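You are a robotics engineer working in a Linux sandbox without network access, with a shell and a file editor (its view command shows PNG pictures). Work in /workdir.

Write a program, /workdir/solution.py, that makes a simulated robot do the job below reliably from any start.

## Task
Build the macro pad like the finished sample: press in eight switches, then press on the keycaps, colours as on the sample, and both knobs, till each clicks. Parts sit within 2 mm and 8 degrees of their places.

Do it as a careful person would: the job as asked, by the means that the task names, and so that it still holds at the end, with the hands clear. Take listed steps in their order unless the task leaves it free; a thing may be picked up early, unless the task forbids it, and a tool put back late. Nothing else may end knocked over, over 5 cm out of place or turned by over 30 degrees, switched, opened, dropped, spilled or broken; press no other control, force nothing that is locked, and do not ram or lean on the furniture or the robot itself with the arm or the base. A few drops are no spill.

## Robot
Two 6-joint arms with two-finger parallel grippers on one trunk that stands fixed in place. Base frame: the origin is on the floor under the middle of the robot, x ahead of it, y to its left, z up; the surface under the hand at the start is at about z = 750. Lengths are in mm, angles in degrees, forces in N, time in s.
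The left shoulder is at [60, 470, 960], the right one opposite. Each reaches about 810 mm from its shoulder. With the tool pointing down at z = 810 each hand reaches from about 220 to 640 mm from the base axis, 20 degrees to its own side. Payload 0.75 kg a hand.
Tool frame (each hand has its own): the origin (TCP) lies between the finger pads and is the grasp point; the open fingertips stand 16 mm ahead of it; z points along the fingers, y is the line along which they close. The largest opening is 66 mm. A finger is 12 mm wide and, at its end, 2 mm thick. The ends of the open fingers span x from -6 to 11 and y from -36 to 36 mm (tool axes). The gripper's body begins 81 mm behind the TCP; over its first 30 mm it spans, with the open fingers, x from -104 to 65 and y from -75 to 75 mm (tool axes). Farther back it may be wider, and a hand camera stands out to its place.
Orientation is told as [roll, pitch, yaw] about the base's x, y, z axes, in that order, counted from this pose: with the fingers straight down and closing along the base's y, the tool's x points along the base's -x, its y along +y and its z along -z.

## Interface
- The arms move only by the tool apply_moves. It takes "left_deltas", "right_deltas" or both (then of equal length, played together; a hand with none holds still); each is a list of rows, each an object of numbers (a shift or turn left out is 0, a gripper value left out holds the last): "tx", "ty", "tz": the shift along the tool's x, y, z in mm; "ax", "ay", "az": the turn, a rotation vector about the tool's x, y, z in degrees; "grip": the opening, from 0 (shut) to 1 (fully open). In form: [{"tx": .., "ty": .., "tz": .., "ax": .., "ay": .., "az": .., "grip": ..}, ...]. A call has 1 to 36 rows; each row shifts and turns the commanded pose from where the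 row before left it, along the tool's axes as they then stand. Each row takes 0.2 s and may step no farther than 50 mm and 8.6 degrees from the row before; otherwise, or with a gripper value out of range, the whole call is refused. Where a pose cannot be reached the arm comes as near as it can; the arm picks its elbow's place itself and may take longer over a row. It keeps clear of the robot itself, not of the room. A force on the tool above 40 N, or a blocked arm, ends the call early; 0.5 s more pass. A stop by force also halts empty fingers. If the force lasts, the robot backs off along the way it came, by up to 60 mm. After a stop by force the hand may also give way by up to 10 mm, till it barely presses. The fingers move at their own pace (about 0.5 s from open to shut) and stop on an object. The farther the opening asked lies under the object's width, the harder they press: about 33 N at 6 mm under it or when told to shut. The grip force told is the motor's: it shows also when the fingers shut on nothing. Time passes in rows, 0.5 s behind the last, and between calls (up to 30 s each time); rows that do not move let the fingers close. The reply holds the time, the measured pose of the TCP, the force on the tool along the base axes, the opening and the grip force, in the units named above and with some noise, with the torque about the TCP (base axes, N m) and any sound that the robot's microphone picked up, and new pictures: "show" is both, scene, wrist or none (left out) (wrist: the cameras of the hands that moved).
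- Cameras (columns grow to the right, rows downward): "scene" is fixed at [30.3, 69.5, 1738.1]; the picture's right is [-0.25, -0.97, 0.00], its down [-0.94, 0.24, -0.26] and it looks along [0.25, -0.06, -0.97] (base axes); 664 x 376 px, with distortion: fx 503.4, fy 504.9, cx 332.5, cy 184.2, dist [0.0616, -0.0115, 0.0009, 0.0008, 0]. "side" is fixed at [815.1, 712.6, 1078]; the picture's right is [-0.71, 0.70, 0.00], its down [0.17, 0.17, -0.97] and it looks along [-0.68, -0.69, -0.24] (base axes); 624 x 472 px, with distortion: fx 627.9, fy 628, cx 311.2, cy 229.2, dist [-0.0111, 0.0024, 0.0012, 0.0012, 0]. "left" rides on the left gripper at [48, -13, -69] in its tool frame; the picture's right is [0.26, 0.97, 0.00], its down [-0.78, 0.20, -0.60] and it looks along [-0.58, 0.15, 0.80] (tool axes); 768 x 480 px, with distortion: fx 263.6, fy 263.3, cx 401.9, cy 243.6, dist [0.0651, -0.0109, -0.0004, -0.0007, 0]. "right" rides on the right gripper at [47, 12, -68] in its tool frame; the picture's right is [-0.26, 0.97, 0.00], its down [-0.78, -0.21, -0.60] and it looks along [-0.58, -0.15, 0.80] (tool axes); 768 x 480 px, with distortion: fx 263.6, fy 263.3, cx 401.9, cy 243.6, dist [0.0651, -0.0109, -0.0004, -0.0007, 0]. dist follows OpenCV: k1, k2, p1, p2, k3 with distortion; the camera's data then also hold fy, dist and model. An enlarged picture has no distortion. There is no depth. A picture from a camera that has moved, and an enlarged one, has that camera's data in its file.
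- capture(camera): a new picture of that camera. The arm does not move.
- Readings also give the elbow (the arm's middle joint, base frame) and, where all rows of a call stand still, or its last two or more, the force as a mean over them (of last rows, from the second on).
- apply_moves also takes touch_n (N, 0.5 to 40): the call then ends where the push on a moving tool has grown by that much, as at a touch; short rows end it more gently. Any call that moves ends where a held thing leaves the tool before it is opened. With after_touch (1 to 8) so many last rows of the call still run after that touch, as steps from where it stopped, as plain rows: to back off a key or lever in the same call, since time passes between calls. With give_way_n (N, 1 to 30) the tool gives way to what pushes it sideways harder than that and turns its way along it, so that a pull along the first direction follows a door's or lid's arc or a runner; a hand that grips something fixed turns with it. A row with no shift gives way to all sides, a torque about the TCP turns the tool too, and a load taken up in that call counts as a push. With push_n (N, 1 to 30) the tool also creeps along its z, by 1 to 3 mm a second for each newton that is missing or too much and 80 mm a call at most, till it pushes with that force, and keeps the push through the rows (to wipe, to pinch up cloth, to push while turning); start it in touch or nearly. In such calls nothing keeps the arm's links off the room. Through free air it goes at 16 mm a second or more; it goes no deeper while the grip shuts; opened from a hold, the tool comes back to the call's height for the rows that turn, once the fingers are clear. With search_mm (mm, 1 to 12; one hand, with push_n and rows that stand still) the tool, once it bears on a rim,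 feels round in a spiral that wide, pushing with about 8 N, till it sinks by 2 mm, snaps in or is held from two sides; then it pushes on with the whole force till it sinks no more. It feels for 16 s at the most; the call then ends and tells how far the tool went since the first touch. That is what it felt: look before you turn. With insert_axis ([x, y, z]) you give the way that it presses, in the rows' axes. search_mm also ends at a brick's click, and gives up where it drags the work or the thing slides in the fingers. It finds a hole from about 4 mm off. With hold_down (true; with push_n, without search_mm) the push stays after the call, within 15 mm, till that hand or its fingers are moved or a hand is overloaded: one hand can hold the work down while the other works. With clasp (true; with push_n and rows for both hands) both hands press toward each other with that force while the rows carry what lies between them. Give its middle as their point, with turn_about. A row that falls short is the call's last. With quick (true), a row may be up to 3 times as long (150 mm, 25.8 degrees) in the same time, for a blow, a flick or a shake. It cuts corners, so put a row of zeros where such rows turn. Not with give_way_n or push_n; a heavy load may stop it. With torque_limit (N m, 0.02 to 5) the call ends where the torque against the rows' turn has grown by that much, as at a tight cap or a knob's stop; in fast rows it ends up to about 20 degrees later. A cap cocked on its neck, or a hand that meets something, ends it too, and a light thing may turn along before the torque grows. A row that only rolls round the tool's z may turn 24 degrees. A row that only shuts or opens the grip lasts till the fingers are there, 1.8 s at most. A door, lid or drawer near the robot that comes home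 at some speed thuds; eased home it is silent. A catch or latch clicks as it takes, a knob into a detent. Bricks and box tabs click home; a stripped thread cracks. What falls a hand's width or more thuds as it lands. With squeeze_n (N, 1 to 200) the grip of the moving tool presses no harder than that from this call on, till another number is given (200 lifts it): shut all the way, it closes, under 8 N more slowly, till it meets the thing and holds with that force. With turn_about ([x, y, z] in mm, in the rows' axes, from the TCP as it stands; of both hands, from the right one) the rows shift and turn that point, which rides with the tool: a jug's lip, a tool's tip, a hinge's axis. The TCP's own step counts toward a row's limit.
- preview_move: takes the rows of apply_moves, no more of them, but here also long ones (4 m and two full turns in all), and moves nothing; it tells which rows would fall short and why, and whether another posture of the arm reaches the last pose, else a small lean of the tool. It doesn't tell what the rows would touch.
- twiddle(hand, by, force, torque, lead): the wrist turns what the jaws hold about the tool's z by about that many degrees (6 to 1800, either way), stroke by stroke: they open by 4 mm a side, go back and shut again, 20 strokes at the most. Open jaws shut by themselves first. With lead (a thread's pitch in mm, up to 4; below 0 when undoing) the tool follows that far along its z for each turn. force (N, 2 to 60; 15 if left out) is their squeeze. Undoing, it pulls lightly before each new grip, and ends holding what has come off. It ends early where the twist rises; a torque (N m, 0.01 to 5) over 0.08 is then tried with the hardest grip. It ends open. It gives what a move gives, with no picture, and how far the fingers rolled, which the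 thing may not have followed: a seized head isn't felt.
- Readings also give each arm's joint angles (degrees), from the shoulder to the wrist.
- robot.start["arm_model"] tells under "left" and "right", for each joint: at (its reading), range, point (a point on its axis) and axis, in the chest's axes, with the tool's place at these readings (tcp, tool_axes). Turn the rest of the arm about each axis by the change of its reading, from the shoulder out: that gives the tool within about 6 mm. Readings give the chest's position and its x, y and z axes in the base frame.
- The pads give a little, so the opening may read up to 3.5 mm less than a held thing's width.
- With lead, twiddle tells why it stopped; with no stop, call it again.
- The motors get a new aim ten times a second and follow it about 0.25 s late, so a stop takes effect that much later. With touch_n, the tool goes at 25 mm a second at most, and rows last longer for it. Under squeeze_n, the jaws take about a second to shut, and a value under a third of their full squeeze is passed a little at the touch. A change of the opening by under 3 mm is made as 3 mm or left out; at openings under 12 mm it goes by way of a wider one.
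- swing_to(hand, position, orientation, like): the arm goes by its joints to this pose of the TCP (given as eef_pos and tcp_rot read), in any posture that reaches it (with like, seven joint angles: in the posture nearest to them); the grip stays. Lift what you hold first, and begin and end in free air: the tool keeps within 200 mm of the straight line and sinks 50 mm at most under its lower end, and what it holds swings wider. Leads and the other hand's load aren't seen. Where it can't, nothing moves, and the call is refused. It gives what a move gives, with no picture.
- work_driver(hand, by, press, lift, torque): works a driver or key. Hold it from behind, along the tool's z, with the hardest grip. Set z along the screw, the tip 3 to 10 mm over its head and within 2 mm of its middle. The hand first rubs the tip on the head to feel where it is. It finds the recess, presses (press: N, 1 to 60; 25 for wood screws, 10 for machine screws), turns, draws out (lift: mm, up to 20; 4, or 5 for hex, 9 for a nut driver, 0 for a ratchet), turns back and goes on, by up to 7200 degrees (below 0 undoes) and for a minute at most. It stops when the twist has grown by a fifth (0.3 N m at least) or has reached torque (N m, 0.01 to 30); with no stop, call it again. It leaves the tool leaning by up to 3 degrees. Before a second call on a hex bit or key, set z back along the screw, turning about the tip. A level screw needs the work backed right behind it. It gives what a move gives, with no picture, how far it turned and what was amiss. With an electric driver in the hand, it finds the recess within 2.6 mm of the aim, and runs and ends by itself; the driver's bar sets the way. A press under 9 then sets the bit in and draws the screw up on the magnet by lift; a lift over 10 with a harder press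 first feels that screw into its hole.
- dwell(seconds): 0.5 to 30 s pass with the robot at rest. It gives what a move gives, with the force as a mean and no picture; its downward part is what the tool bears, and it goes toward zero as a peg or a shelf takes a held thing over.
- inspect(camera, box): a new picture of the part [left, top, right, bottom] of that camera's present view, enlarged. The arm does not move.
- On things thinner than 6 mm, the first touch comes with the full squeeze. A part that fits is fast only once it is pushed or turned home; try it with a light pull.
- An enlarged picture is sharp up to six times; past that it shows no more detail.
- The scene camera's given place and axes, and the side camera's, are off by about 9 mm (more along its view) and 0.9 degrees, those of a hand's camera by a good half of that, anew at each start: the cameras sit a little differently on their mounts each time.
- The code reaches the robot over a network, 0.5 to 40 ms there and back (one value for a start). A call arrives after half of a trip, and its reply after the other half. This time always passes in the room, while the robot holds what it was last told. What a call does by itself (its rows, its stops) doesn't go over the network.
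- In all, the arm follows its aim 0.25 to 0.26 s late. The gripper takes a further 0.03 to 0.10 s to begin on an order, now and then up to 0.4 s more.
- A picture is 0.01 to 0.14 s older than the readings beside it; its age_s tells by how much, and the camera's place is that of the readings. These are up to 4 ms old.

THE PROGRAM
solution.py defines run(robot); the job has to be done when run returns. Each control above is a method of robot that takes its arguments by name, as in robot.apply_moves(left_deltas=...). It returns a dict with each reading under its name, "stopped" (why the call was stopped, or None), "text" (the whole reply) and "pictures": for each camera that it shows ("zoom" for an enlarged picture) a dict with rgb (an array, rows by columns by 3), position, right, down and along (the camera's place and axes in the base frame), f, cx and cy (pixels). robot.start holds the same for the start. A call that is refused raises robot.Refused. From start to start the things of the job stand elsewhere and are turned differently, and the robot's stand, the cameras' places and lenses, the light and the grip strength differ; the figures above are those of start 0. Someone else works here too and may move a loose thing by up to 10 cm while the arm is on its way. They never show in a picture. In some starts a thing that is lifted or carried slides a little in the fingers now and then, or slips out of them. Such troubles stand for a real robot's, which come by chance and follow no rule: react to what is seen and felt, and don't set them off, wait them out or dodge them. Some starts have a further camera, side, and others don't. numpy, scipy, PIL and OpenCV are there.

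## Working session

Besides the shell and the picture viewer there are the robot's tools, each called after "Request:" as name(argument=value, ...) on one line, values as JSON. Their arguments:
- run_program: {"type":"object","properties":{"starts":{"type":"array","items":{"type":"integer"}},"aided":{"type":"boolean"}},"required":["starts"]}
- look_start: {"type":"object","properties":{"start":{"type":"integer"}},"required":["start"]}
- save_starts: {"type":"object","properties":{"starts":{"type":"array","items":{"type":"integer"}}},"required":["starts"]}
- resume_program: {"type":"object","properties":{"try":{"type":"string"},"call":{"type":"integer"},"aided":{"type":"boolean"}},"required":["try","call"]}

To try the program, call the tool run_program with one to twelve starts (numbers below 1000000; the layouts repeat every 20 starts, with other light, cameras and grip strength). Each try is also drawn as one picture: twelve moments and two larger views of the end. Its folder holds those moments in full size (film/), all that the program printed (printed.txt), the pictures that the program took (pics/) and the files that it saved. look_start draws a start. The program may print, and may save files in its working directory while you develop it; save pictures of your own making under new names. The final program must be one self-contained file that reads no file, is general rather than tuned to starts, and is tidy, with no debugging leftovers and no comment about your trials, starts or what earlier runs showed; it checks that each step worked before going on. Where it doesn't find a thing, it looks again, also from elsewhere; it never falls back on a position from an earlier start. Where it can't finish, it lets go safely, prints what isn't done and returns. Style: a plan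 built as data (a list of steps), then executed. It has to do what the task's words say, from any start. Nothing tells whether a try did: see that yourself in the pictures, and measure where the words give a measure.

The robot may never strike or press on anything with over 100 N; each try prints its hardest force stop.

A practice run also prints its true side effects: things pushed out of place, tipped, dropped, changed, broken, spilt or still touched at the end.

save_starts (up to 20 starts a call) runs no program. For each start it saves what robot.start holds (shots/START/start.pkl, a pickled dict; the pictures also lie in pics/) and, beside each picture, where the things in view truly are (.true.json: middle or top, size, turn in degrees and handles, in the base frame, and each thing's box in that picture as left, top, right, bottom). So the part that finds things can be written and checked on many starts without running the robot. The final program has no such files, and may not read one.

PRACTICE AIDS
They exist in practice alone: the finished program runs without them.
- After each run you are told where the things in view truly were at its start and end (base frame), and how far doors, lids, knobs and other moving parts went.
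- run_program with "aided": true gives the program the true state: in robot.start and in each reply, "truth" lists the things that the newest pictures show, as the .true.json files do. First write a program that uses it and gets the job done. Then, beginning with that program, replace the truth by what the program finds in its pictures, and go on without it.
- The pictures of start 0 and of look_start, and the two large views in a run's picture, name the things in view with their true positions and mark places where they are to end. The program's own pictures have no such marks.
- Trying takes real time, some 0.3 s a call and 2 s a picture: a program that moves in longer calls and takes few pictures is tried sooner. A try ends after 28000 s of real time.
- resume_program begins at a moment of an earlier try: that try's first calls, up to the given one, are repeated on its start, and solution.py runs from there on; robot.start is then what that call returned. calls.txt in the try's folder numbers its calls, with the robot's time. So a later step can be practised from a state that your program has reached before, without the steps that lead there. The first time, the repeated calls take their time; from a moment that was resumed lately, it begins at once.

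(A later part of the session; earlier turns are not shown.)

```bash
cd /workdir && cat src/40_chain.py src/50_arm.py
```

```text
# ---------------------------------------------------------------- kinematics and calibration

JOINTS = [0, 1, 3, 4, 5, 6]  # the third of the seven angles that are read is no joint
# How far the readings may be off: joint zeros, the camera's mount (shift, turn), the arm's foot (shift, turn).
DOUBT = np.array([1.0, 0.5, 0.5, 3.0, 2.0, 3.0, 4.0, 4.0, 8.0, 0.4, 0.4, 0.4, 2.0, 2.0, 3.0, 0.3, 0.3, 0.3])
NEAREST, FARTHEST = 190.0, 590.0  # the useful distances of the wrist from the shoulder
SIGHTING_NOISE = np.diag([0.25] * 3 + [0.12] * 3) ** 2


def square_up(axes):
    u, _, vt = np.linalg.svd(np.array(axes, float).T)
    return u @ vt


def pose_from(position, orientation):
    return pose(position, Rotation.from_euler("xyz", orientation, degrees=True).as_matrix() @ TOOL_DOWN)


def tool_as_read(reply, side):
    return pose_from(reply[side + "_eef_pos"], reply[side + "_tcp_rot"])


def camera_as_read(picture):
    return pose(picture["position"], square_up([picture["right"], picture["down"], picture["along"]]))


def twists(axes, points, at):
    """Shift (mm) and turn (degrees) at a point for one degree about each of the given lines, as columns."""
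    return np.c_[np.radians(np.cross(axes, at - points)), axes].T


def free_motions(T, at):
    """The same for the six motions of a frame."""
    return np.c_[np.r_[T[:3, :3], np.zeros((3, 3))], twists(T[:3, :3].T, T[:3, 3], at)]


def turn_covariance(R, spread):
    both = np.kron(np.eye(2), R)
    return both @ spread @ both.T


@dataclass(eq=False)
class Mark:
    """A thing that lies flat at a known height, which the calibration rests on."""
    pose: np.ndarray


@dataclass
class Sighting:
    q: np.ndarray
    pose: np.ndarray  # of the thing, in the camera's frame
    centre: np.ndarray  # the point that the spread is about, in the thing's frame
    spread: np.ndarray  # in the camera's axes
    mark: Mark  # None for the hand's own fingers


class Chain:
    """An arm's kinematics, together with the errors of its readings as learnt from the hand's camera."""

    def __init__(self, start, side):
        model = start["arm_model"][side]
        chest = pose(start["chest position"], square_up(start["chest axes"]))
        self.at = np.array(model["at"])[JOINTS]
        self.range = np.array(model["range"])[JOINTS]
        self.points = apply(chest, np.array(model["point"])[JOINTS])
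        self.axes = unit(np.array(model["axis"])[JOINTS]) @ chest[:3, :3].T
        self.tool_at = chest @ pose(model["tcp"], square_up(model["tool_axes"]))
        self.shoulder = self.points[1]
        self.mount = inv(tool_as_read(start, side)) @ camera_as_read(start["pictures"][side])
        self.forget()

    def forget(self):
        self.errors = np.zeros(len(DOUBT))
        self.spread = np.diag(DOUBT ** 2)
        self.frame = pose()  # a level shift and turn that makes this arm's places agree with the other arm's
        self.sightings, self.misfit = [], 0.0

    def forward(self, q):
        """The tool's pose as it would be read, and the joints' axes and points."""
        R, shift = np.eye(3), np.zeros(3)
        axes, points = np.empty((6, 3)), np.empty((6, 3))
        for i in range(6):
            axes[i], points[i] = R @ self.axes[i], R @ self.points[i] + shift
            R = R @ rot(self.axes[i] * (q[i] - self.at[i]))
            shift = points[i] - R @ self.points[i]
        return pose(shift, R) @ self.tool_at, axes, points

    def jacobian(self, q):
        T, axes, points = self.forward(q)
        return twists(axes, points, T[:3, 3])

    def backward(self, T, q):
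        """The joint angles near q at which the tool would read T; None if there are none."""
        q = np.array(q, float)
        for _ in range(40):
            now, axes, points = self.forward(q)
            J = twists(axes, points, now[:3, 3])
            step = np.linalg.solve(J.T @ J + 1e-4 * np.eye(6), J.T @ gap(now, T))
            size = abs(step).max()
            q += step * min(1.0, 25 / (size + 1e-9))
            if size < 2e-3:
                return q if norm(gap(now, T)) < 0.1 else None
        return None

    @property
    def foot(self):
        return self.frame @ moved(pose(self.shoulder), self.errors[12:]) @ pose(-self.shoulder)

    @property
    def true_mount(self):
        return self.mount @ moved(pose(), self.errors[6:12])

    def tool(self, q):
        """Where the tool truly is at the angles q."""
        return self.foot @ self.forward(q + self.errors[:6])[0]

    def camera(self, q):
        return self.tool(q) @ self.true_mount

    def angles_for(self, T, q):
        """The angles near q that truly bring the tool to T; None if it is out of reach."""
        q = self.backward(inv(self.foot) @ T, q + self.errors[:6])
        return None if q is None else q - self.errors[:6]

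    def leeway(self, q):
        """How many degrees are left to the nearest end of a joint's range."""
        return min((q - self.range[:, 0]).min(), (self.range[:, 1] - q).min())

    def sensitivity(self, q, at):
        """How a point that is fixed to the camera moves with each of the errors."""
        T, axes, points = self.forward(q + self.errors[:6])
        foot = self.foot
        return np.c_[twists(axes @ foot[:3, :3].T, apply(foot, points), at),
                     free_motions(foot @ T @ self.true_mount, at), free_motions(self.frame @ pose(self.shoulder), at)]

    def stretch(self, T):
        """How far the wrist is from the shoulder if the tool is at T."""
        return norm(apply(inv(self.foot) @ T @ inv(self.tool_at), self.points[4]) - self.shoulder)

    def heading(self, point):
        """The direction from the shoulder to a point, seen from above."""
        return float(np.degrees(np.arctan2(point[1] - self.shoulder[1], point[0] - self.shoulder[0])))

    def posture(self, T):
        """The elbow-up angles that truly bring the tool to T, well within the joints' ranges; else None."""
        if not NEAREST < self.stretch(T) < FARTHEST:
            return None
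        q = self.at.copy()
        swing = wrap(self.heading(T[:3, 3]) - self.heading(self.tool_at[:3, 3]))
        q[0] += swing * self.axes[0, 2]
        q[5] += wrap(yaw_of(T) - yaw_of(self.tool_at) - swing) * self.axes[5, 2]
        q = self.angles_for(T, q)
        if q is None:
            return None
        q[5] = wrap(q[5])
        return q if self.leeway(q) > 8 and q[4] > 20 else None

    def reframe(self, change):
        """Tell all places in a frame that is shifted and turned a little."""
        self.frame = change @ self.frame
        for mark in {s.mark for s in self.sightings if s.mark}:
            mark.pose = change @ mark.pose

    def learn(self, q, view, shape, fit, mark):
        """Take in one more sighting of a mark or of the fingers, and adjust the errors and the marks to all."""
        back = inv(view.camera)
        spread = 3 * turn_covariance(back[:3, :3], fit.spread) + SIGHTING_NOISE
        self.sightings.append(Sighting(q, back @ fit.pose, shape.centre, spread, mark))
        if len(self.sightings) > 45:
            del self.sightings[12]
        for _ in range(3 if len(self.sightings) < 12 else 1):
            self.misfit = self.adjust()

    def adjust(self):
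        """One step of least squares; returns by how many standard deviations the worst sighting was off."""
        marks = list(dict.fromkeys(s.mark for s in self.sightings if s.mark))
        count = len(DOUBT)
        H = np.diag(np.r_[1 / DOUBT ** 2, np.full(3 * len(marks), 1e-6)])
        pull, worst = -H[:, :count] @ self.errors, 0.0
        for s in self.sightings:
            tool = self.tool(s.q)
            camera = tool @ self.true_mount
            seen = camera @ s.pose @ pose(s.centre)
            J = np.zeros((6, len(H)))
            J[:, :count] = self.sensitivity(s.q, seen[:3, 3])
            if s.mark:
                J[[0, 1, 5], count + 3 * marks.index(s.mark) + np.arange(3)] = -1
            else:
                J[:, :6] = J[:, 12:] = 0
            miss = gap(seen, (s.mark.pose if s.mark else tool) @ pose(s.centre))
            weight = np.linalg.inv(turn_covariance(camera[:3, :3], s.spread))
            worst = max(worst, miss @ weight @ miss)
            if len(self.sightings) > 4 and s.mark:
                weight /= 1 + miss @ weight @ miss / 20
            H += J.T @ weight @ J
            pull += J.T @ weight @ miss
        step = np.linalg.solve(H, pull)
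        self.errors += step[:count]
        self.spread = np.linalg.inv(H)[:count, :count]
        for mark, (x, y, yaw) in zip(marks, step[count:].reshape(-1, 3)):
            mark.pose = moved(mark.pose, np.array([x, y, 0, 0, 0, yaw]))
        return np.sqrt(worst)


# ---------------------------------------------------------------- moving an arm

FULL_OPENING = 66.0
# How far each joint rests from its aim (degrees) after it has slid downward, and after it has slid upward.
USUAL_LAG = np.array([[0.18, 2.2, 0.65, 0.22, 0.35, 0.25], [-0.14, 0.25, -0.25, -0.25, -0.2, -0.15]])
STIFFNESS = np.array([4.7, 4.7, 4.7, 1.55, 1.55, 1.55])  # N m per degree
SHOULDER_DOWN = np.array([0, 1.0, 0, 0, 0, 0])
STAND_FRONT, STAND_TOP = 186.0, 826.0
WHOLE_PICTURE, FINGERS_BOX = (0, 0, 768, 480), (274, 130, 530, 290)
HIGH, LOW = DESK + 125, DESK + 80  # the tool's height for travel with empty fingers, and with a part


def tool_turn(yaw, lean=0.0):
    """The tool pointing down, turned by yaw and then leant about its closing line (its camera rises)."""
    return rot([0, 0, yaw]) @ TOOL_DOWN @ rot([0, lean, 0])


def hand_points(opening):
    """Points that span the gripper's body, its camera and the bulges of its fingers, in the tool's frame."""
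    return np.vstack([box_corners((-104, 65), (-75, -37, 0, 37, 75), (-81,)), box_corners((36, 64), (-26, 26), (-58,)),
                      box_corners((-22, 20), (-opening / 2 - 36, opening / 2 + 36), (-46,)),
                      box_corners((-6, 11), (-opening / 2 - 3, opening / 2 + 3), (16,))])


def clear_of_stand(T, opening):
    """How far the hand stays from the slab that the arms stand on."""
    points = apply(T, hand_points(opening))
    return np.maximum(points[:, 0] - STAND_FRONT, points[:, 2] - STAND_TOP).min()


class Arm:
    """Moves one hand to true poses, allowing for the errors of the readings and for the joints' friction."""

    def __init__(self, robot, side):
        self.robot, self.side = robot, side
        self.chain = Chain(robot.start, side)
        self.outward = np.sign(self.chain.shoulder[1])
        self.rest = pose([270, self.chain.shoulder[1], DESK + 250], tool_turn(0))
        self.lag = USUAL_LAG.copy()
        self.bias = np.zeros(6)  # of the angles that the replies give, against those that the pictures give
        self.clicks = 0
        self.note(robot.start)
        self.lose_aim()

    def note(self, reply):
        rough = np.array(reply[self.side + "_joint angles"])[JOINTS]
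        exact = self.chain.backward(tool_as_read(reply, self.side), rough)
        self.q = (rough if exact is None else exact) + self.bias
        self.just_moved = True
        self.opening = reply[self.side + "_opening"]

    def call(self, control, **arguments):
        """Work one of the robot's controls, and listen for a click."""
        try:
            reply = control(**arguments)
        except self.robot.Refused as refusal:
            raise Unreachable(f"the {self.side} hand refused: {refusal}") from refusal
        self.clicks += any(line.startswith("heard") and "snap" in line for line in reply["text"].splitlines())
        return reply

    @property
    def tool(self):
        return self.chain.tool(self.q)

    @property
    def parked(self):
        return norm(gap(self.tool, self.rest)[:3]) < 50

    @property
    def fingers(self):
        """As something that hides what is behind it."""
        return [(make_fingers(self.opening), self.tool)]

    def lose_aim(self):
        """After a stop the motors aim at about the measured pose."""
        self.aim, self.commanded, self.adrift = self.q.copy(), self.chain.forward(self.q)[0], True

    def resync(self):
        """In free air: set the motors' aim outright, as rows only tell steps."""
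        self.aim = self.q - self.lag.mean(0)
        T = self.chain.forward(self.aim)[0]
        position = T[:3, 3].round(1).tolist()
        turn = Rotation.from_matrix(T[:3, :3] @ TOOL_DOWN).as_euler("xyz", degrees=True).round(1).tolist()
        self.note(self.call(self.robot.swing_to, hand=self.side, position=position, orientation=turn,
                            like=np.insert(self.aim, 2, 0).tolist()))
        self.commanded, self.adrift = pose_from(position, turn), False

    def send(self, aims, grip=None, **options):
        """Play a list of joint aims, one row each, or more where a step is too long."""
        rows, stations = [], []
        for aim in aims:
            goal = self.chain.forward(aim)[0]
            whole = gap(self.commanded, goal)
            for left in range(int(max(norm(whole[:3]) / 48, norm(whole[3:]) / 8.4)) + 1, 0, -1):
                shift, turn = gap(self.commanded, goal).reshape(2, 3) / left @ self.commanded[:3, :3]
                shift, turn = shift.round(1), turn.round(2)
                rows.append(dict(zip(("tx", "ty", "tz", "ax", "ay", "az"), np.r_[shift, turn].tolist())))
                self.commanded = self.commanded @ pose(shift, rot(turn))
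                stations.append(self.commanded)
        if grip is not None:
            rows[0]["grip"] = float(np.clip(grip / FULL_OPENING, 0, 1))
        self.aim = np.array(aims[-1])
        for first in range(0, len(rows), 36):
            self.play(rows[first:first + 36], **options)
            self.expect(gap(self.chain.forward(self.q)[0], stations[first:first + 36][-1]), 60, 9)

    def expect(self, miss, shift, turn):
        """Give up a move that has missed its end by more than this."""
        if norm(miss[:3]) > shift or norm(miss[3:]) > turn:
            self.lose_aim()
            raise Unreachable(f"the {self.side} hand fell short")

    def play(self, rows, **options):
        try:
            reply = self.call(self.robot.apply_moves, **{self.side + "_deltas": rows}, **options)
            self.note(reply)
            if reply["stopped"]:
                raise Trouble(f"the {self.side} hand was {reply['stopped']}")
        except Trouble:
            self.lose_aim()
            raise

    def aim_for(self, q, sliding):
        """Aim beyond q by as much as friction holds back joints that slide up (1), down (-1) or not at all."""
        return q - self.lag.mean(0) - sliding * (self.lag[1] - self.lag[0]) / 2

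    def follow(self, track, learn=0.3, **options):
        """Go through a list of joint angles, and learn from where the joints come to rest."""
        if self.adrift:
            self.resync()
        aims, q, sliding, before = [], self.q, np.zeros(6), self.q
        for goal in track:
            sliding = np.clip(sliding + (goal - q) / 0.06, -1, 1)
            steps = 1 + int(abs(goal[2] - q[2]) / (0.14 * min(goal[2], q[2]) + 1))  # a straight elbow swings out
            aims += [self.aim_for(station, sliding) for station in np.linspace(q, goal, steps + 1)[1:]]
            q = goal
        self.send(aims, **options)
        miss = gap(self.tool, self.chain.tool(q))
        self.expect(miss, 30, 5)
        self.adrift = norm(miss[:3]) > 7
        stirred = np.ptp(np.vstack([track, before]), axis=0) > 0.3
        for joint in np.flatnonzero((abs(sliding) == 1) & stirred):
            way = int(sliding[joint] > 0)
            self.lag[way, joint] += learn * np.clip(self.q[joint] - q[joint], -1, 1)

    def angles_for(self, T, near=None):
        q = self.chain.angles_for(T, self.q if near is None else near)
        if q is None or self.chain.leeway(q) < 1:
            raise Unreachable(f"the {self.side} hand can't get to {T[:3, 3].round()}")
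        return q

    def posture(self, T):
        q = self.chain.posture(T)
        if q is None:
            raise Unreachable(f"the {self.side} hand has no good posture at {T[:3, 3].round()}")
        return q

    def trace(self, q, goals, pace, ending=()):
        """Joint angles along straight lines through the goals, pace mm apart; the last steps are those given."""
        track, T = [], self.chain.tool(q)
        for goal in goals:
            whole = gap(T, goal)
            length = max(norm(whole[:3]), norm(whole[3:]) * pace / 7.5, 1e-3)
            rests = [rest for rest in np.cumsum([0, *ending]) if rest < length] if goal is goals[-1] else [0]
            count = int((length - rests[-1]) / pace) + 1
            for rest in [*np.linspace(length, rests[-1], count + 1)[1:], *rests[-2::-1]]:
                q = self.angles_for(between(T, goal, 1 - rest / length), q)
                track.append(q)
            T = goal
        return track

    def go(self, *goals, pace=40.0, fine=False, **options):
        """Go along straight lines; a fine move ends slowly."""
        track = self.trace(self.q, goals, pace, (3, 3, 3, 6) if fine else (5,))
        self.follow(track, 0.6 if fine else 0.25, **options)

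    def raised(self, q, height):
        """The angles that have the tool straight above where it is at q, at the height or as near as can be."""
        T = self.chain.tool(q)
        for rise in np.arange(height - T[2, 3], 0, -15):
            if self.chain.stretch(shifted(T, rise * UP)) < FARTHEST + 3:
                higher = self.chain.angles_for(shifted(T, rise * UP), q)
                if higher is not None and self.chain.leeway(higher) > 4:
                    return higher
        return q

    def travel(self, q, height, pace=40.0, **options):
        """Go to the angles q: up to the height, across by the joints, and down."""
        up, over = self.raised(self.q, height), self.raised(q, height)
        track = [] if up is self.q else self.trace(self.q, [self.chain.tool(up)], pace)
        sweep = [self.chain.tool(up + share * (over - up)) for share in np.linspace(0, 1, 9)]
        length = sum(max(norm(gap(A, B)[:3]), norm(gap(A, B)[3:]) * pace / 7.5) for A, B in zip(sweep, sweep[1:]))
        shares = np.linspace(0, 1, int(length / pace) + 2)[1:]
        if over is q and length > 10:
            shares = np.r_[shares * (1 - 5 / length), 1]
        track += [self.raised(up + share * (over - up), height) for share in shares]
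        if over is not q:
            track += self.trace(over, [self.chain.tool(q)], pace, (5,))
        self.follow(track, 0.25, **options)

    def viewpoint(self, target, distance, turn=0.0, lean=0.0, aside=0.0):
        """Angles at which the camera sees the target from that distance, a little beyond the fingertips.

        The turn is counted from the arm's own direction, and the tool leans outward as far as the reach demands.
        """
        eye = self.chain.true_mount[:3, 3]
        sight = eye + distance * unit([-0.25, -0.05 * np.sign(eye[1]), 1])
        outward = rot([0, 0, self.chain.heading(target)])
        for more in (0, 6, -6, 12, -12, 18, 24, 30, 36, 42, 48):
            R = outward @ rot([aside, -lean - more, 0]) @ tool_turn(turn)
            T = pose(target - R @ sight, R)
            q = self.chain.posture(T)
            if q is not None and clear_of_stand(T, FULL_OPENING) > 0:
                return q
        raise Unreachable(f"the {self.side} hand can't look at {np.round(target)}")

    def swing_at(self, point):
        """Where a point of the tool is, and how it moves per degree of each joint."""
        p = apply(self.tool, point)
        return p, self.chain.sensitivity(self.q, p)[:3, :6]

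    def drop(self, point):
        """The way that a point of the tool takes for each mm that the shoulder lowers it."""
        J = self.swing_at(point)[1]
        return J[:, 1] / -J[2, 1]

    def line_up(self, point, spot, height, slacks):
        """Hover so that lowering the shoulder alone takes the tool's point through the spot."""
        for slack in slacks:
            (p, J), drop = self.swing_at(point), self.drop(point)
            miss = (p + (p[2] - spot[2]) * drop - spot)[:2]
            if norm(miss) < slack and abs(p[2] - spot[2] - height) < 0.6 * height + 0.3:
                break
            start = spot - height * drop
            change = np.r_[np.linalg.solve(J[:, :3], start - p), 0, 0, 0]
            rise = np.linalg.solve(self.chain.jacobian(self.q), np.r_[UP, 0, 0, 0]) * [0, 1, 1, 0, 1, 0]
            rise[[1, 2]] = np.linalg.solve(J[:, :3], UP - J[:, 4] * rise[4])[[1, 2]]
            aside = np.zeros(6)
            if abs(change[0]) * norm(J[:, 0]) > 0.6 * slack:
                aside[0] = -0.05
            else:
                change[0] = 0
            self.follow([self.q + change + h * (rise + aside) for h in (12, 12, 9, 6, 3, 0)], 0.6)

    def lower(self, point, level, force=0.0, steps=2):
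        """Lower the tool's point to a level by the shoulder, and lean on it straight down with a force."""
        p, J = self.swing_at(point)
        q = self.q + SHOULDER_DOWN * max(0.0, (level - p[2]) / J[2, 1])
        aim = self.aim_for(q, SHOULDER_DOWN) - np.degrees(J[2]) * force / 1000 / STIFFNESS
        first = self.aim_for(self.q, SHOULDER_DOWN) if self.aim[1] < self.q[1] - self.lag[1, 1] else self.aim
        self.send([first + (aim - first) * (i + 1) / steps for i in range(steps)])

    def set_grip(self, opening, **options):
        self.play([{"grip": float(np.clip(opening / FULL_OPENING, 0, 1))}], **options)

    def look(self, box=WHOLE_PICTURE):
        """An undistorted picture of a part of the hand camera's view."""
        picture = self.call(self.robot.inspect, camera=self.side, box=[int(v) for v in box])["pictures"]["zoom"]
        q = self.chain.backward(camera_as_read(picture) @ inv(self.chain.mount), self.q)
        if q is not None:
            self.bias += self.just_moved * np.clip(q - self.q, -0.3, 0.3)
            self.q, self.just_moved = q, False
        return View(picture, self.chain.camera(self.q))

    def box_around(self, points, least=128):
        """The part of the hand camera's view that holds the points, in the shape of a picture."""
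        lens = self.robot.start["pictures"][self.side]
        p = apply(inv(self.chain.camera(self.q)), points)
        flat = p[:, :2] / np.maximum(p[:, 2:], 10.0)
        r2 = np.minimum((flat ** 2).sum(1, keepdims=True), 3.0)
        pixels = flat * (1 + lens["dist"][0] * r2 + lens["dist"][1] * r2 ** 2) * lens["f"] + [lens["cx"], lens["cy"]]
        low, high = pixels.min(0), pixels.max(0)
        half = np.array([0.5, 0.3125]) * np.clip(max(high[0] - low[0], 1.6 * (high[1] - low[1])), least, 768)
        middle = np.clip((low + high) / 2, half, np.array(WHOLE_PICTURE[2:]) - half)
        return np.r_[middle - half, middle + half].round()

    def look_at(self, shape, T, grow):
        return self.look(self.box_around(apply(T, shape.centre + grow * (shape.corners - shape.centre))))

    def rise(self):
        if self.tool[2, 3] < LOW - 15:
            self.travel(self.raised(self.q, LOW), LOW, pace=15)

    def park(self):
        if not self.parked:
            self.travel(self.posture(self.rest), HIGH, grip=FULL_OPENING)
```

```bash
cd /workdir && cat src/60_grasp.py src/70_bench.py
```

```text
# ---------------------------------------------------------------- choosing grasps

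@dataclass(frozen=True)
class Handling:
    width: float  # between the jaws
    waist: float  # how far above its underside the part is that wide
    level: float  # of the fingertips above the part's underside
    rim: float  # how far above its seat the part may meet the hole, the stem or the shaft
    entered: float  # how far above its seat it is at most once it has found its way in
    pushes: tuple  # the forces to press it with while it is held
    shrink: float  # by which share pictures show it too near


HANDLING = {SWITCH: Handling(15.6, 5.5, 3.5, 5.0, 4.7, (6,), 0.01),
            CAP: Handling(18.0, 2.0, 2.5, 5.0, 3.3, (6, 9, 12, 16, 20), 0.005),
            KNOB: Handling(20.0, 8.0, 4.0, 10.0, 7.5, (6, 11, 16, 20), 0.005)}
LEANS = (0, -8, 8, -15, 15, -22, 22, -29, 29, -35, 35, -41)
TIPPING_LEANS = ((34, -42), (-42, 34), (0, 0))  # on taking a fallen part and on letting it go
PAD_MIDDLE = 2.9  # the fingertips' middle along the tool's x
WIDE, NARROW = 14.0, 6.0  # how much wider than a part the fingers open to take it, and to let it go
SQUEEZE = 30.0


@dataclass(frozen=True)
class Seat:
    shape: Shape
    index: int

    def __str__(self):
        return f"{self.shape.name} {self.index + 1}"

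    def pose(self, pad):
        return pad @ SEATS[self.shape][self.index]

    def turns(self, pad):
        """The part's poses in the seat at which the fingers are clear of its neighbours."""
        return [self.pose(pad) @ flat_pose(0, yaw) for yaw in range(0, 360, 30 if self.shape is KNOB else 180)]


@dataclass
class Route:
    """A way to move a part with one hand, from and to poses in whose frame the jaws close along y."""
    strain: float
    arm: Arm
    lean: float
    start: np.ndarray
    end: np.ndarray


def fingertip(lean):
    """The point that stands for the fingertips: the more the tool leans, the nearer to their lower corner."""
    return np.array([PAD_MIDDLE - 3.5 * np.clip(lean / 20, -1, 1), 0, 16.0])


def hold(shape, lean):
    """The tool's pose in the frame of a part that it holds."""
    tip = fingertip(lean)
    rise = (5 - abs(tip[0] - PAD_MIDDLE)) * abs(np.sin(np.radians(lean)))
    return pose([0, 0, HANDLING[shape].level + rise], tool_turn(0, lean)) @ pose(-tip)


def squared(shape, T, yaw):
    """The pose in which jaws leave a part if they close level on the two sides that lie nearest to a yaw."""
    across = rot([0, 0, yaw])[:, 1]
    if shape is not KNOB:
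        across = unit(max([*T[:3, :2].T, *-T[:3, :2].T], key=lambda side: side @ across) * [1, 1, 0])
    up = unit(T[:3, 2] - across * (across @ T[:3, 2]))
    return pose(apply(T, shape.centre), np.c_[np.cross(across, up), across, up]) @ pose(-shape.centre)


def grasp_frame(shape, T, yaw):
    """The frame to hold a part by. A fallen part is held like an upright one that has its waist in the same place."""
    if stands(T):
        return squared(shape, T, yaw)
    across = rot([0, 0, yaw])[:, 1]
    if shape is not KNOB:
        across = max([*T[:3, :2].T, *-T[:3, :2].T], key=lambda side: side @ across - 4 * abs(side[2]))
    elif T[2, 2] > -0.8:
        across = max([np.cross(UP, T[:3, 2]), np.cross(T[:3, 2], UP)], key=lambda side: side @ across)
    waist = apply(T, HANDLING[shape].waist * UP)
    return flat_pose(waist - (HANDLING[shape].level + 5) * UP, np.degrees(np.arctan2(-across[0], across[1])))


def all_sides(shape, T):
    return [grasp_frame(shape, T, yaw_of(T) + yaw) for yaw in range(0, 360, 30 if shape is KNOB else 90)]


def finger_points(opening):
    return np.vstack([tip[:4] + share * (tip[4:] - tip[:4]) for tip in (finger(-1, opening), finger(1, opening))
                      for share in (0, 0.15, 0.3, 0.5, 0.75)])


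def strain(arm, T, opening, obstacles):
    """How awkward a pose of the tool is; infinite if the arm can't take it."""
    q = arm.chain.posture(T)
    if q is None:
        return np.inf
    body = apply(T, hand_points(opening))
    points = np.vstack([apply(T, finger_points(opening)), body])
    room = min([shape.hull.distance(apply(inv(P), points)).min() for shape, P in obstacles
                if norm(P[:2, 3] - T[:2, 3]) < (200 if shape.corners.max() > 40 else 60)], default=np.inf)
    height = body[:-8, 2].min() - DESK
    slant = angle(T[:3, :3] @ (arm.chain.mount[:3, 3] - fingertip(0)), UP)
    worries = [angle(T[:3, 2], -UP) / 12, (arm.chain.stretch(T) - 545) / 18, (abs(q[5]) - 125) / 20, (4 - room) / 1.2,
               (15 - clear_of_stand(T, opening)) / 7, (55 - height) / 15, (slant - 45) / 10]
    return float(np.sum(np.maximum(worries, 0) ** 2)) if height > 10 else np.inf


def ways(arms, shape, poses, spare, obstacles):
    """For each arm and lean, the least strain of holding a part at one of the poses, and that pose."""
    opening = HANDLING[shape].width + spare
    return {(arm, lean): min(((strain(arm, P @ hold(shape, lean), opening, obstacles), P) for P in poses),
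                             key=lambda way: way[0]) for arm in arms for lean in LEANS}


def best_route(starts, ends, care=1.0):
    """The easiest way with one grasp; the strain at the end counts care times."""
    return min((Route(starts[key][0] + care * ends[key][0], *key, starts[key][1], ends[key][1]) for key in starts),
               key=lambda route: route.strain)


def easiest(options):
    return min(way[0] for way in options.values())


# ---------------------------------------------------------------- knowing what lies where

# Views that teach an arm its errors: of the far pad (0) or the near one (1), from a distance, with turn and leans.
CALIBRATION_VIEWS = [(0, 240, 0, 0, 0), (1, 200, -50, 0, 8), (1, 210, -10, 12, -8), (1, 185, 35, -10, 0),
                     (1, 190, 90, 0, 8)]
SURVEY = [(x, y) for row, y in enumerate((-270, 0, 270, 540)) for x in (625, 455, 285)[::(-1) ** row]]
SURVEY_ROUNDS = [((0, 0), 330, 15), ((-45, -130), 300, -20), ((85, 70), 300, 50)]  # shift, distance, turn
LEAD_VIEWS = [(0, 200, 15), (0, 300, -25), (60, 300, 50), (-60, 300, 15)]  # shift along x, distance, turn
SAME_COLOUR = 0.5
ALL_SEATS = [Seat(shape, index) for shape in (SWITCH, CAP, KNOB) for index in range(len(SEATS[shape]))]


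@dataclass(eq=False)
class Part:
    shape: Shape
    pose: np.ndarray
    colour: np.ndarray
    margin: float
    handovers: int = 0
    setbacks: int = 0

    @property
    def centre(self):
        return apply(self.pose, self.shape.centre)


def laid_flat(T):
    return flat_pose([*T[:2, 3], DESK + PLATE_HEIGHT], yaw_of(T))


def beyond_pad(pad, point):
    """How far a point lies outside a pad's outline, seen from above."""
    return (abs(apply(inv(pad), point)[..., :2]) - CASE_HALF).max(-1)


class Bench:
    """What is known about the things on the desk, and the ways to look for them."""

    def __init__(self, robot):
        self.arms = [Arm(robot, "left"), Arm(robot, "right")]
        self.pads = {}  # the poses of the case and of the sample
        self.colours = []  # of the sample's caps
        self.loose = []  # the parts that lie about
        self.filled = {}  # the part in each seat
        self.leads = []  # places where a part has got lost
        self.lost = []  # the parts that were given up, where they were last known to be
        self.doubts = []  # places where something like a part was seen
        self.ground = []  # places where things have stood, and so the desk is

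    @property
    def clicks(self):
        return sum(arm.clicks for arm in self.arms)

    @property
    def vacant(self):
        return [seat for seat in ALL_SEATS if seat not in self.filled]

    def mounted(self, but=None):
        return [(seat.shape, seat.pose(self.pads[CASE])) for seat in self.filled if seat != but]

    def obstacles(self, but=None):
        pads = [(PLATE, self.pads[CASE]), (SAMPLE, self.pads[SAMPLE])]
        return pads + self.mounted() + [(part.shape, part.pose) for part in self.loose if part is not but]

    def floor(self, point):
        """The height that something at this place stands on."""
        return DESK + PLATE_HEIGHT * any(beyond_pad(pad, point) < 0 for pad in self.pads.values())

    def use(self, arm):
        """Get the other arm out of the way."""
        for other in self.arms:
            if other is not arm:
                other.park()
        return arm

    def nearest_arm(self, point):
        """The arm that looks at a place best; the one at work if there is little to choose between them."""
        return self.use(min(self.arms, key=lambda arm: norm(point - arm.chain.shoulder) + 50 * arm.parked))

    def overlook(self, arm, point, distance, turn=15, **options):
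        """Bring the camera over a place, with the picture's long side across the desk but for a turn."""
        yaw = -arm.chain.heading(point) - turn * arm.outward
        arm.travel(arm.viewpoint(point, distance, yaw, -8), HIGH, **options)

    # ------------------------------------------------ the two pads

    def spot_pads(self, arm, centre, shapes, blockers):
        """The view, the shape and the fit of each pad that is seen from above a place."""
        self.overlook(arm, centre, 330)
        found = []
        for guess in pad_guesses(arm.look(), centre):
            view = arm.look_at(CASE, guess, 1.5)
            try:
                fits = {shape: fit_pad(view, shape, [guess, guess @ flat_pose(0, 180)], blockers()) for shape in shapes}
            except Lost:
                continue
            shape = max(fits, key=lambda key: fits[key].score)
            if fits[shape].score > 0.48 and fits[shape].visible > 0.85:
                found.append((view, shape, fits[shape]))
        return sorted(found, key=lambda sighting: -sighting[2].score)

    def find_pads(self, arm):
        marks = {}
        for x, y in ((420, 60), (420, -150), (420, 260), (300, 0), (560, 0)):
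            centre = np.array([x, y * arm.outward, DESK])
            for view, shape, fit in self.spot_pads(arm, centre, (CASE, SAMPLE), lambda: arm.fingers):
                if shape not in marks and all(beyond_pad(m.pose, fit.pose[:3, 3]) > 0 for m in marks.values()):
                    marks[shape] = Mark(laid_flat(fit.pose))
                    arm.chain.learn(arm.q, view, shape, fit, marks[shape])
                if len(marks) == 2:
                    return marks
        raise Lost("the case and the sample weren't both found")

    def calibrate_arm(self, arm):
        """Learn the errors of an arm's readings from the pads and from its own fingers; returns the pads' marks."""
        self.use(arm).chain.forget()
        marks = self.find_pads(arm)
        order = sorted(marks, key=lambda shape: -norm(marks[shape].pose[:3, 3] - arm.chain.shoulder))
        for which, distance, turn, lean, aside in CALIBRATION_VIEWS:
            shape, mark = order[which], marks[order[which]]
            try:
                q = arm.viewpoint(mark.pose[:3, 3], distance, turn * arm.outward, lean, aside)
            except Unreachable:
                continue
            arm.travel(q, HIGH, grip=20)
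            view = arm.look_at(shape, mark.pose, 1.25)
            fit = fit_pad(view, shape, [mark.pose], arm.fingers)
            if fit.score > 0.4:
                arm.chain.learn(arm.q, view, shape, fit, mark)
        (fingers, tool), = arm.fingers
        view, info = arm.look(FINGERS_BOX), information(6, 0.4)
        fit = locate(view, fingers, tool, info, reach=9, tries=4)
        fit = refine(view, fingers, fit.pose, fit.pose, info)
        arm.chain.learn(arm.q, view, fingers, fit, None)
        if fit.score < 0.45 or len(arm.chain.sightings) < 7 or arm.chain.misfit > 8:
            raise Trouble(f"the {arm.side} hand's pictures don't agree with each other")
        return marks

    def calibrate(self):
        """Both arms in turn; then both take on the frame that lies halfway between their own."""
        left, right = (self.calibrate_arm(arm) for arm in self.arms)
        middle = between(left[SAMPLE].pose, right[SAMPLE].pose, 0.5)
        for arm, marks in zip(self.arms, (left, right)):
            arm.chain.reframe(middle @ inv(marks[SAMPLE].pose))
        if norm(gap(left[CASE].pose, right[CASE].pose)[:3]) > 5:
            raise Trouble("the two hands see the pads at different places")
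        self.pads = {CASE: left[CASE].pose, SAMPLE: middle}
        self.ground = [point for pad in self.pads.values() for point in apply(pad, ring(CASE_HALF, 0, 0, steps=1))]

    def find_pad_again(self, arm, shape, held=lambda: []):
        """Look for a pad that isn't where it was."""
        other = self.pads[SAMPLE if shape is CASE else CASE]
        for shift in ((0, 0), (-90, 90), (90, 90), (0, -110)):
            centre = self.pads[shape][:3, 3] + [*shift, 0]
            model = furnished(self.filled) if shape is CASE else SAMPLE
            for _, _, fit in self.spot_pads(arm, centre, [model], lambda: arm.fingers + held()):
                if beyond_pad(other, fit.pose[:3, 3]) > 0:
                    self.pads[shape] = laid_flat(fit.pose)
                    return
        raise Lost(f"the {shape.name} wasn't found again")

    def see_case(self, arm, held=lambda: []):
        """Measure the case from where the hand is. If it has been moved, find it and return False."""
        view = arm.look_at(CASE, self.pads[CASE], 1.2)
        blockers = arm.fingers + held() + self.mounted()
        for reach in (4, 12):
            fit = locate(view, CASE, self.pads[CASE], information([4, 4, 1.5], [0.7, 0.7, 3]), blockers, reach, 4)
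            fit = unslipped(view, CASE, fit, blockers)
            if fit.score > 0.38:
                arm.chain.learn(arm.q, view, CASE, fit, Mark(laid_flat(fit.pose)))
                self.pads[CASE] = arm.chain.camera(arm.q) @ inv(view.camera) @ fit.pose
                return True
        self.find_pad_again(arm, CASE, held)
        return False

    def read_colours(self, pad):
        """The hues of the caps on the sample, or on the finished case."""
        arm, seen = self.nearest_arm(self.pads[pad][:3, 3]), []
        for turn, lean in ((40, 0), (0, 10), (-40, -8), (70, 8), (-70, 0), (20, -16), (0, 0)):
            arm.travel(arm.viewpoint(self.pads[pad][:3, 3], 200, turn * arm.outward, lean), HIGH, grip=FULL_OPENING)
            view = arm.look_at(SAMPLE, self.pads[pad], 1.25)
            fit = fit_pad(view, SAMPLE, [self.pads[pad]], arm.fingers)
            if fit.score < 0.42:
                self.find_pad_again(arm, pad)
                continue
            seen.append([hue_if_seen(view, fit.pose @ seat, arm.fingers) for seat in SEATS[CAP]])
            if np.isfinite(seen).sum(0).min() >= 3:
                return np.nanmedian(seen, axis=0)
        raise Lost(f"the caps on the {pad.name} weren't all seen")

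    # ------------------------------------------------ the loose parts

    def suits(self, part, seat):
        if part.shape is not seat.shape:
            return False
        return seat.shape is not CAP or norm(part.colour - self.colours[seat.index]) < SAME_COLOUR

    def lacking(self, seats):
        """The seats that no trusty loose part is known for."""
        spare, without = [part for part in self.loose if part.setbacks < 3], []
        for seat in seats:
            part = next((part for part in spare if self.suits(part, seat)), None)
            if part:
                spare.remove(part)
            else:
                without.append(seat)
        return without

    def fixtures(self):
        """The shape and the middle of each part that is in place on either pad."""
        fixed = self.mounted() + [(seat.shape, seat.pose(self.pads[SAMPLE])) for seat in ALL_SEATS]
        return [(shape, apply(T, shape.centre)) for shape, T in fixed]

    def is_known(self, part):
        """Whether what was taken for a new part is an old one, or an empty socket."""
        sockets = [seat.pose(self.pads[CASE])[:2, 3] for seat in self.vacant if seat.shape is SWITCH]
        return (any(norm(part.centre - other.centre) < 11 for other in self.loose)
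                or any(norm(part.centre - at) < (11 if shape is part.shape else 5) for shape, at in self.fixtures())
                or part.pose[2, 2] < -0.9 and any(norm(part.centre[:2] - at) < 4 for at in sockets))

    def examine(self, arm, point, astray):
        """Take a closer look at a spot, and add what is there to the loose parts if it is one."""
        view = arm.look(arm.box_around(point + box_corners((-25, 25), (-25, 25), (0,))))
        floor = self.floor(point)
        try:
            shape, fit = max((identify(view, point, level, arm.fingers, astray)
                              for level in [floor] + [floor + 10] * (floor > DESK)), key=lambda item: margin(*item))
        except Lost:
            return
        part = Part(shape, fit.pose, hue(view, fit.pose), margin(shape, fit))
        if self.is_known(part) or shape is CAP and lettering(view, fit.pose) > 0.045:
            return
        if part.margin > 0:
            part.setbacks = max([old.setbacks for old in self.lost if norm(old.centre - part.centre) < 10], default=0)
            self.loose.append(part)
            self.ground.append(part.centre)
        elif part.margin > -0.2 and floor == DESK and all(norm(part.centre - at) > 12 for _, at in self.doubts):
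            self.doubts.append((part.margin, part.centre))

    def spots_on_pads(self, view, centre, half):
        """Spots on the pads where no cap or knob is known to be."""
        tops = np.array([at[:2] for shape, at in self.fixtures() if shape is not SWITCH])
        return [point for point, _ in spots(view, centre, half, DESK + PLATE_HEIGHT + 9)
                if self.floor(point) > DESK and np.linalg.norm(tops - point[:2], axis=1).min() > 8]

    def scan(self, centre, distance, turn, thorough):
        """Examine what is new around a place; if thorough, look also for fallen parts and on the pads."""
        centre = np.r_[centre[:2], DESK + 10]
        arm = self.nearest_arm(centre)
        try:
            self.overlook(arm, centre, distance, turn, grip=FULL_OPENING)
        except Unreachable:
            return
        half = np.array([0.38, 0.56]) * distance
        view = arm.look(arm.box_around(centre + 0.85 * box_corners(*zip(-half, half), (0,))))
        points = [point for point, merit in spots(view, centre, half) if merit > (0.09 if thorough else 0.12)
                  and all(beyond_pad(pad, point) > 3 for pad in self.pads.values())]
        for group in (points, self.spots_on_pads(view, centre, half) if thorough else []):
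            for point in [p for p in group if all(norm((p - part.centre)[:2]) > 13 for part in self.loose)][:10]:
                astray = {seat.shape for seat in self.lacking(self.vacant)}
                if astray:
                    self.examine(arm, point, astray if thorough else ())

    def places_to_search(self):
        for count, (shift, distance, turn) in enumerate(SURVEY_ROUNDS):
            yield from ((np.add(place, shift), distance, turn, count > 0) for place in SURVEY)
            doubts, self.doubts = sorted(self.doubts, key=lambda doubt: -doubt[0]), []
            yield from ((place, 180, -turn, True) for _, place in doubts[:6])

    def search(self, seats):
        """Look where parts have got lost, then all over the desk until there is a part for each of the seats."""
        while self.leads:
            lead = self.leads.pop()
            for shift, distance, turn in LEAD_VIEWS:
                if self.lacking(self.vacant):
                    self.scan(lead + [shift, 0, 0], distance, turn, True)
        for place in self.places_to_search():
            if not self.lacking(seats):
                return
            self.scan(*place)
        for part in self.loose:
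            part.setbacks %= 3

    def see(self, arm, shape, guesses, blockers=(), reach=3.0, depths=(0,)):
        """Measure a part close to the hand; returns the view and the fit."""
        view = arm.look_at(shape, guesses[0], 2.2)
        fit = fit_part(view, shape, guesses, arm.fingers + list(blockers), reach, depths)
        fit.pose = shifted(fit.pose, HANDLING[shape].shrink * (apply(fit.pose, shape.centre) - view.eye))
        return view, fit

    def lose(self, part, place):
        """Forget where a part is, and note where to look for it."""
        if part in self.loose:
            self.loose.remove(part)
        self.lost.append(part)
        self.leads.append(np.array(place))

    def free_spots(self, arm, near, users):
        """Bare places on the desk around a point that suit the arms that are to use them, the best first."""
        centre = np.r_[near[:2], DESK]
        self.overlook(arm, centre, 300)
        view = arm.look(arm.box_around(centre + box_corners((-110, 110), (-150, 150), (0,))))
        top = Map(view, centre, (130, 160), 1.0)

        def away(point):
            return np.linalg.norm((top.points - point)[..., :2], axis=-1)

        outline = ConvexHull(np.array(self.ground)[:, :2]).equations
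        outside = (top.points[..., :2] @ outline[:, :2].T + outline[:, 2]).max(-1)
        room = np.min([beyond_pad(pad, top.points) - 12 for pad in self.pads.values()]
                      + [away(part.centre) - 8 for part in self.loose], axis=0)
        far = np.max([away(user.chain.shoulder) for user in users], axis=0)
        worries = [(roughness(top, 17) / 0.045) ** 2, (outside + 5) / 5, (40 - room) / 12, (far - 530) / 40,
                   (STAND_FRONT + 80 - top.points[..., 0]) / 25]
        worry = (np.maximum(worries, 0) ** 2).sum(0)
        cells = top.peaks((1 / (1 + worry)).astype(np.float32), 0.02, 14)
        return [(worry[cell], top.points[cell]) for cell in cells[:5]]


def furnished(seats):
    """The case with the parts in these seats, which hide some of its edges."""
    return Shape("case", CASE.solids + [Solid(apply(seat.pose(pose()), seat.shape.corners * 1.05)) for seat in seats],
                 CASE.creases)
```

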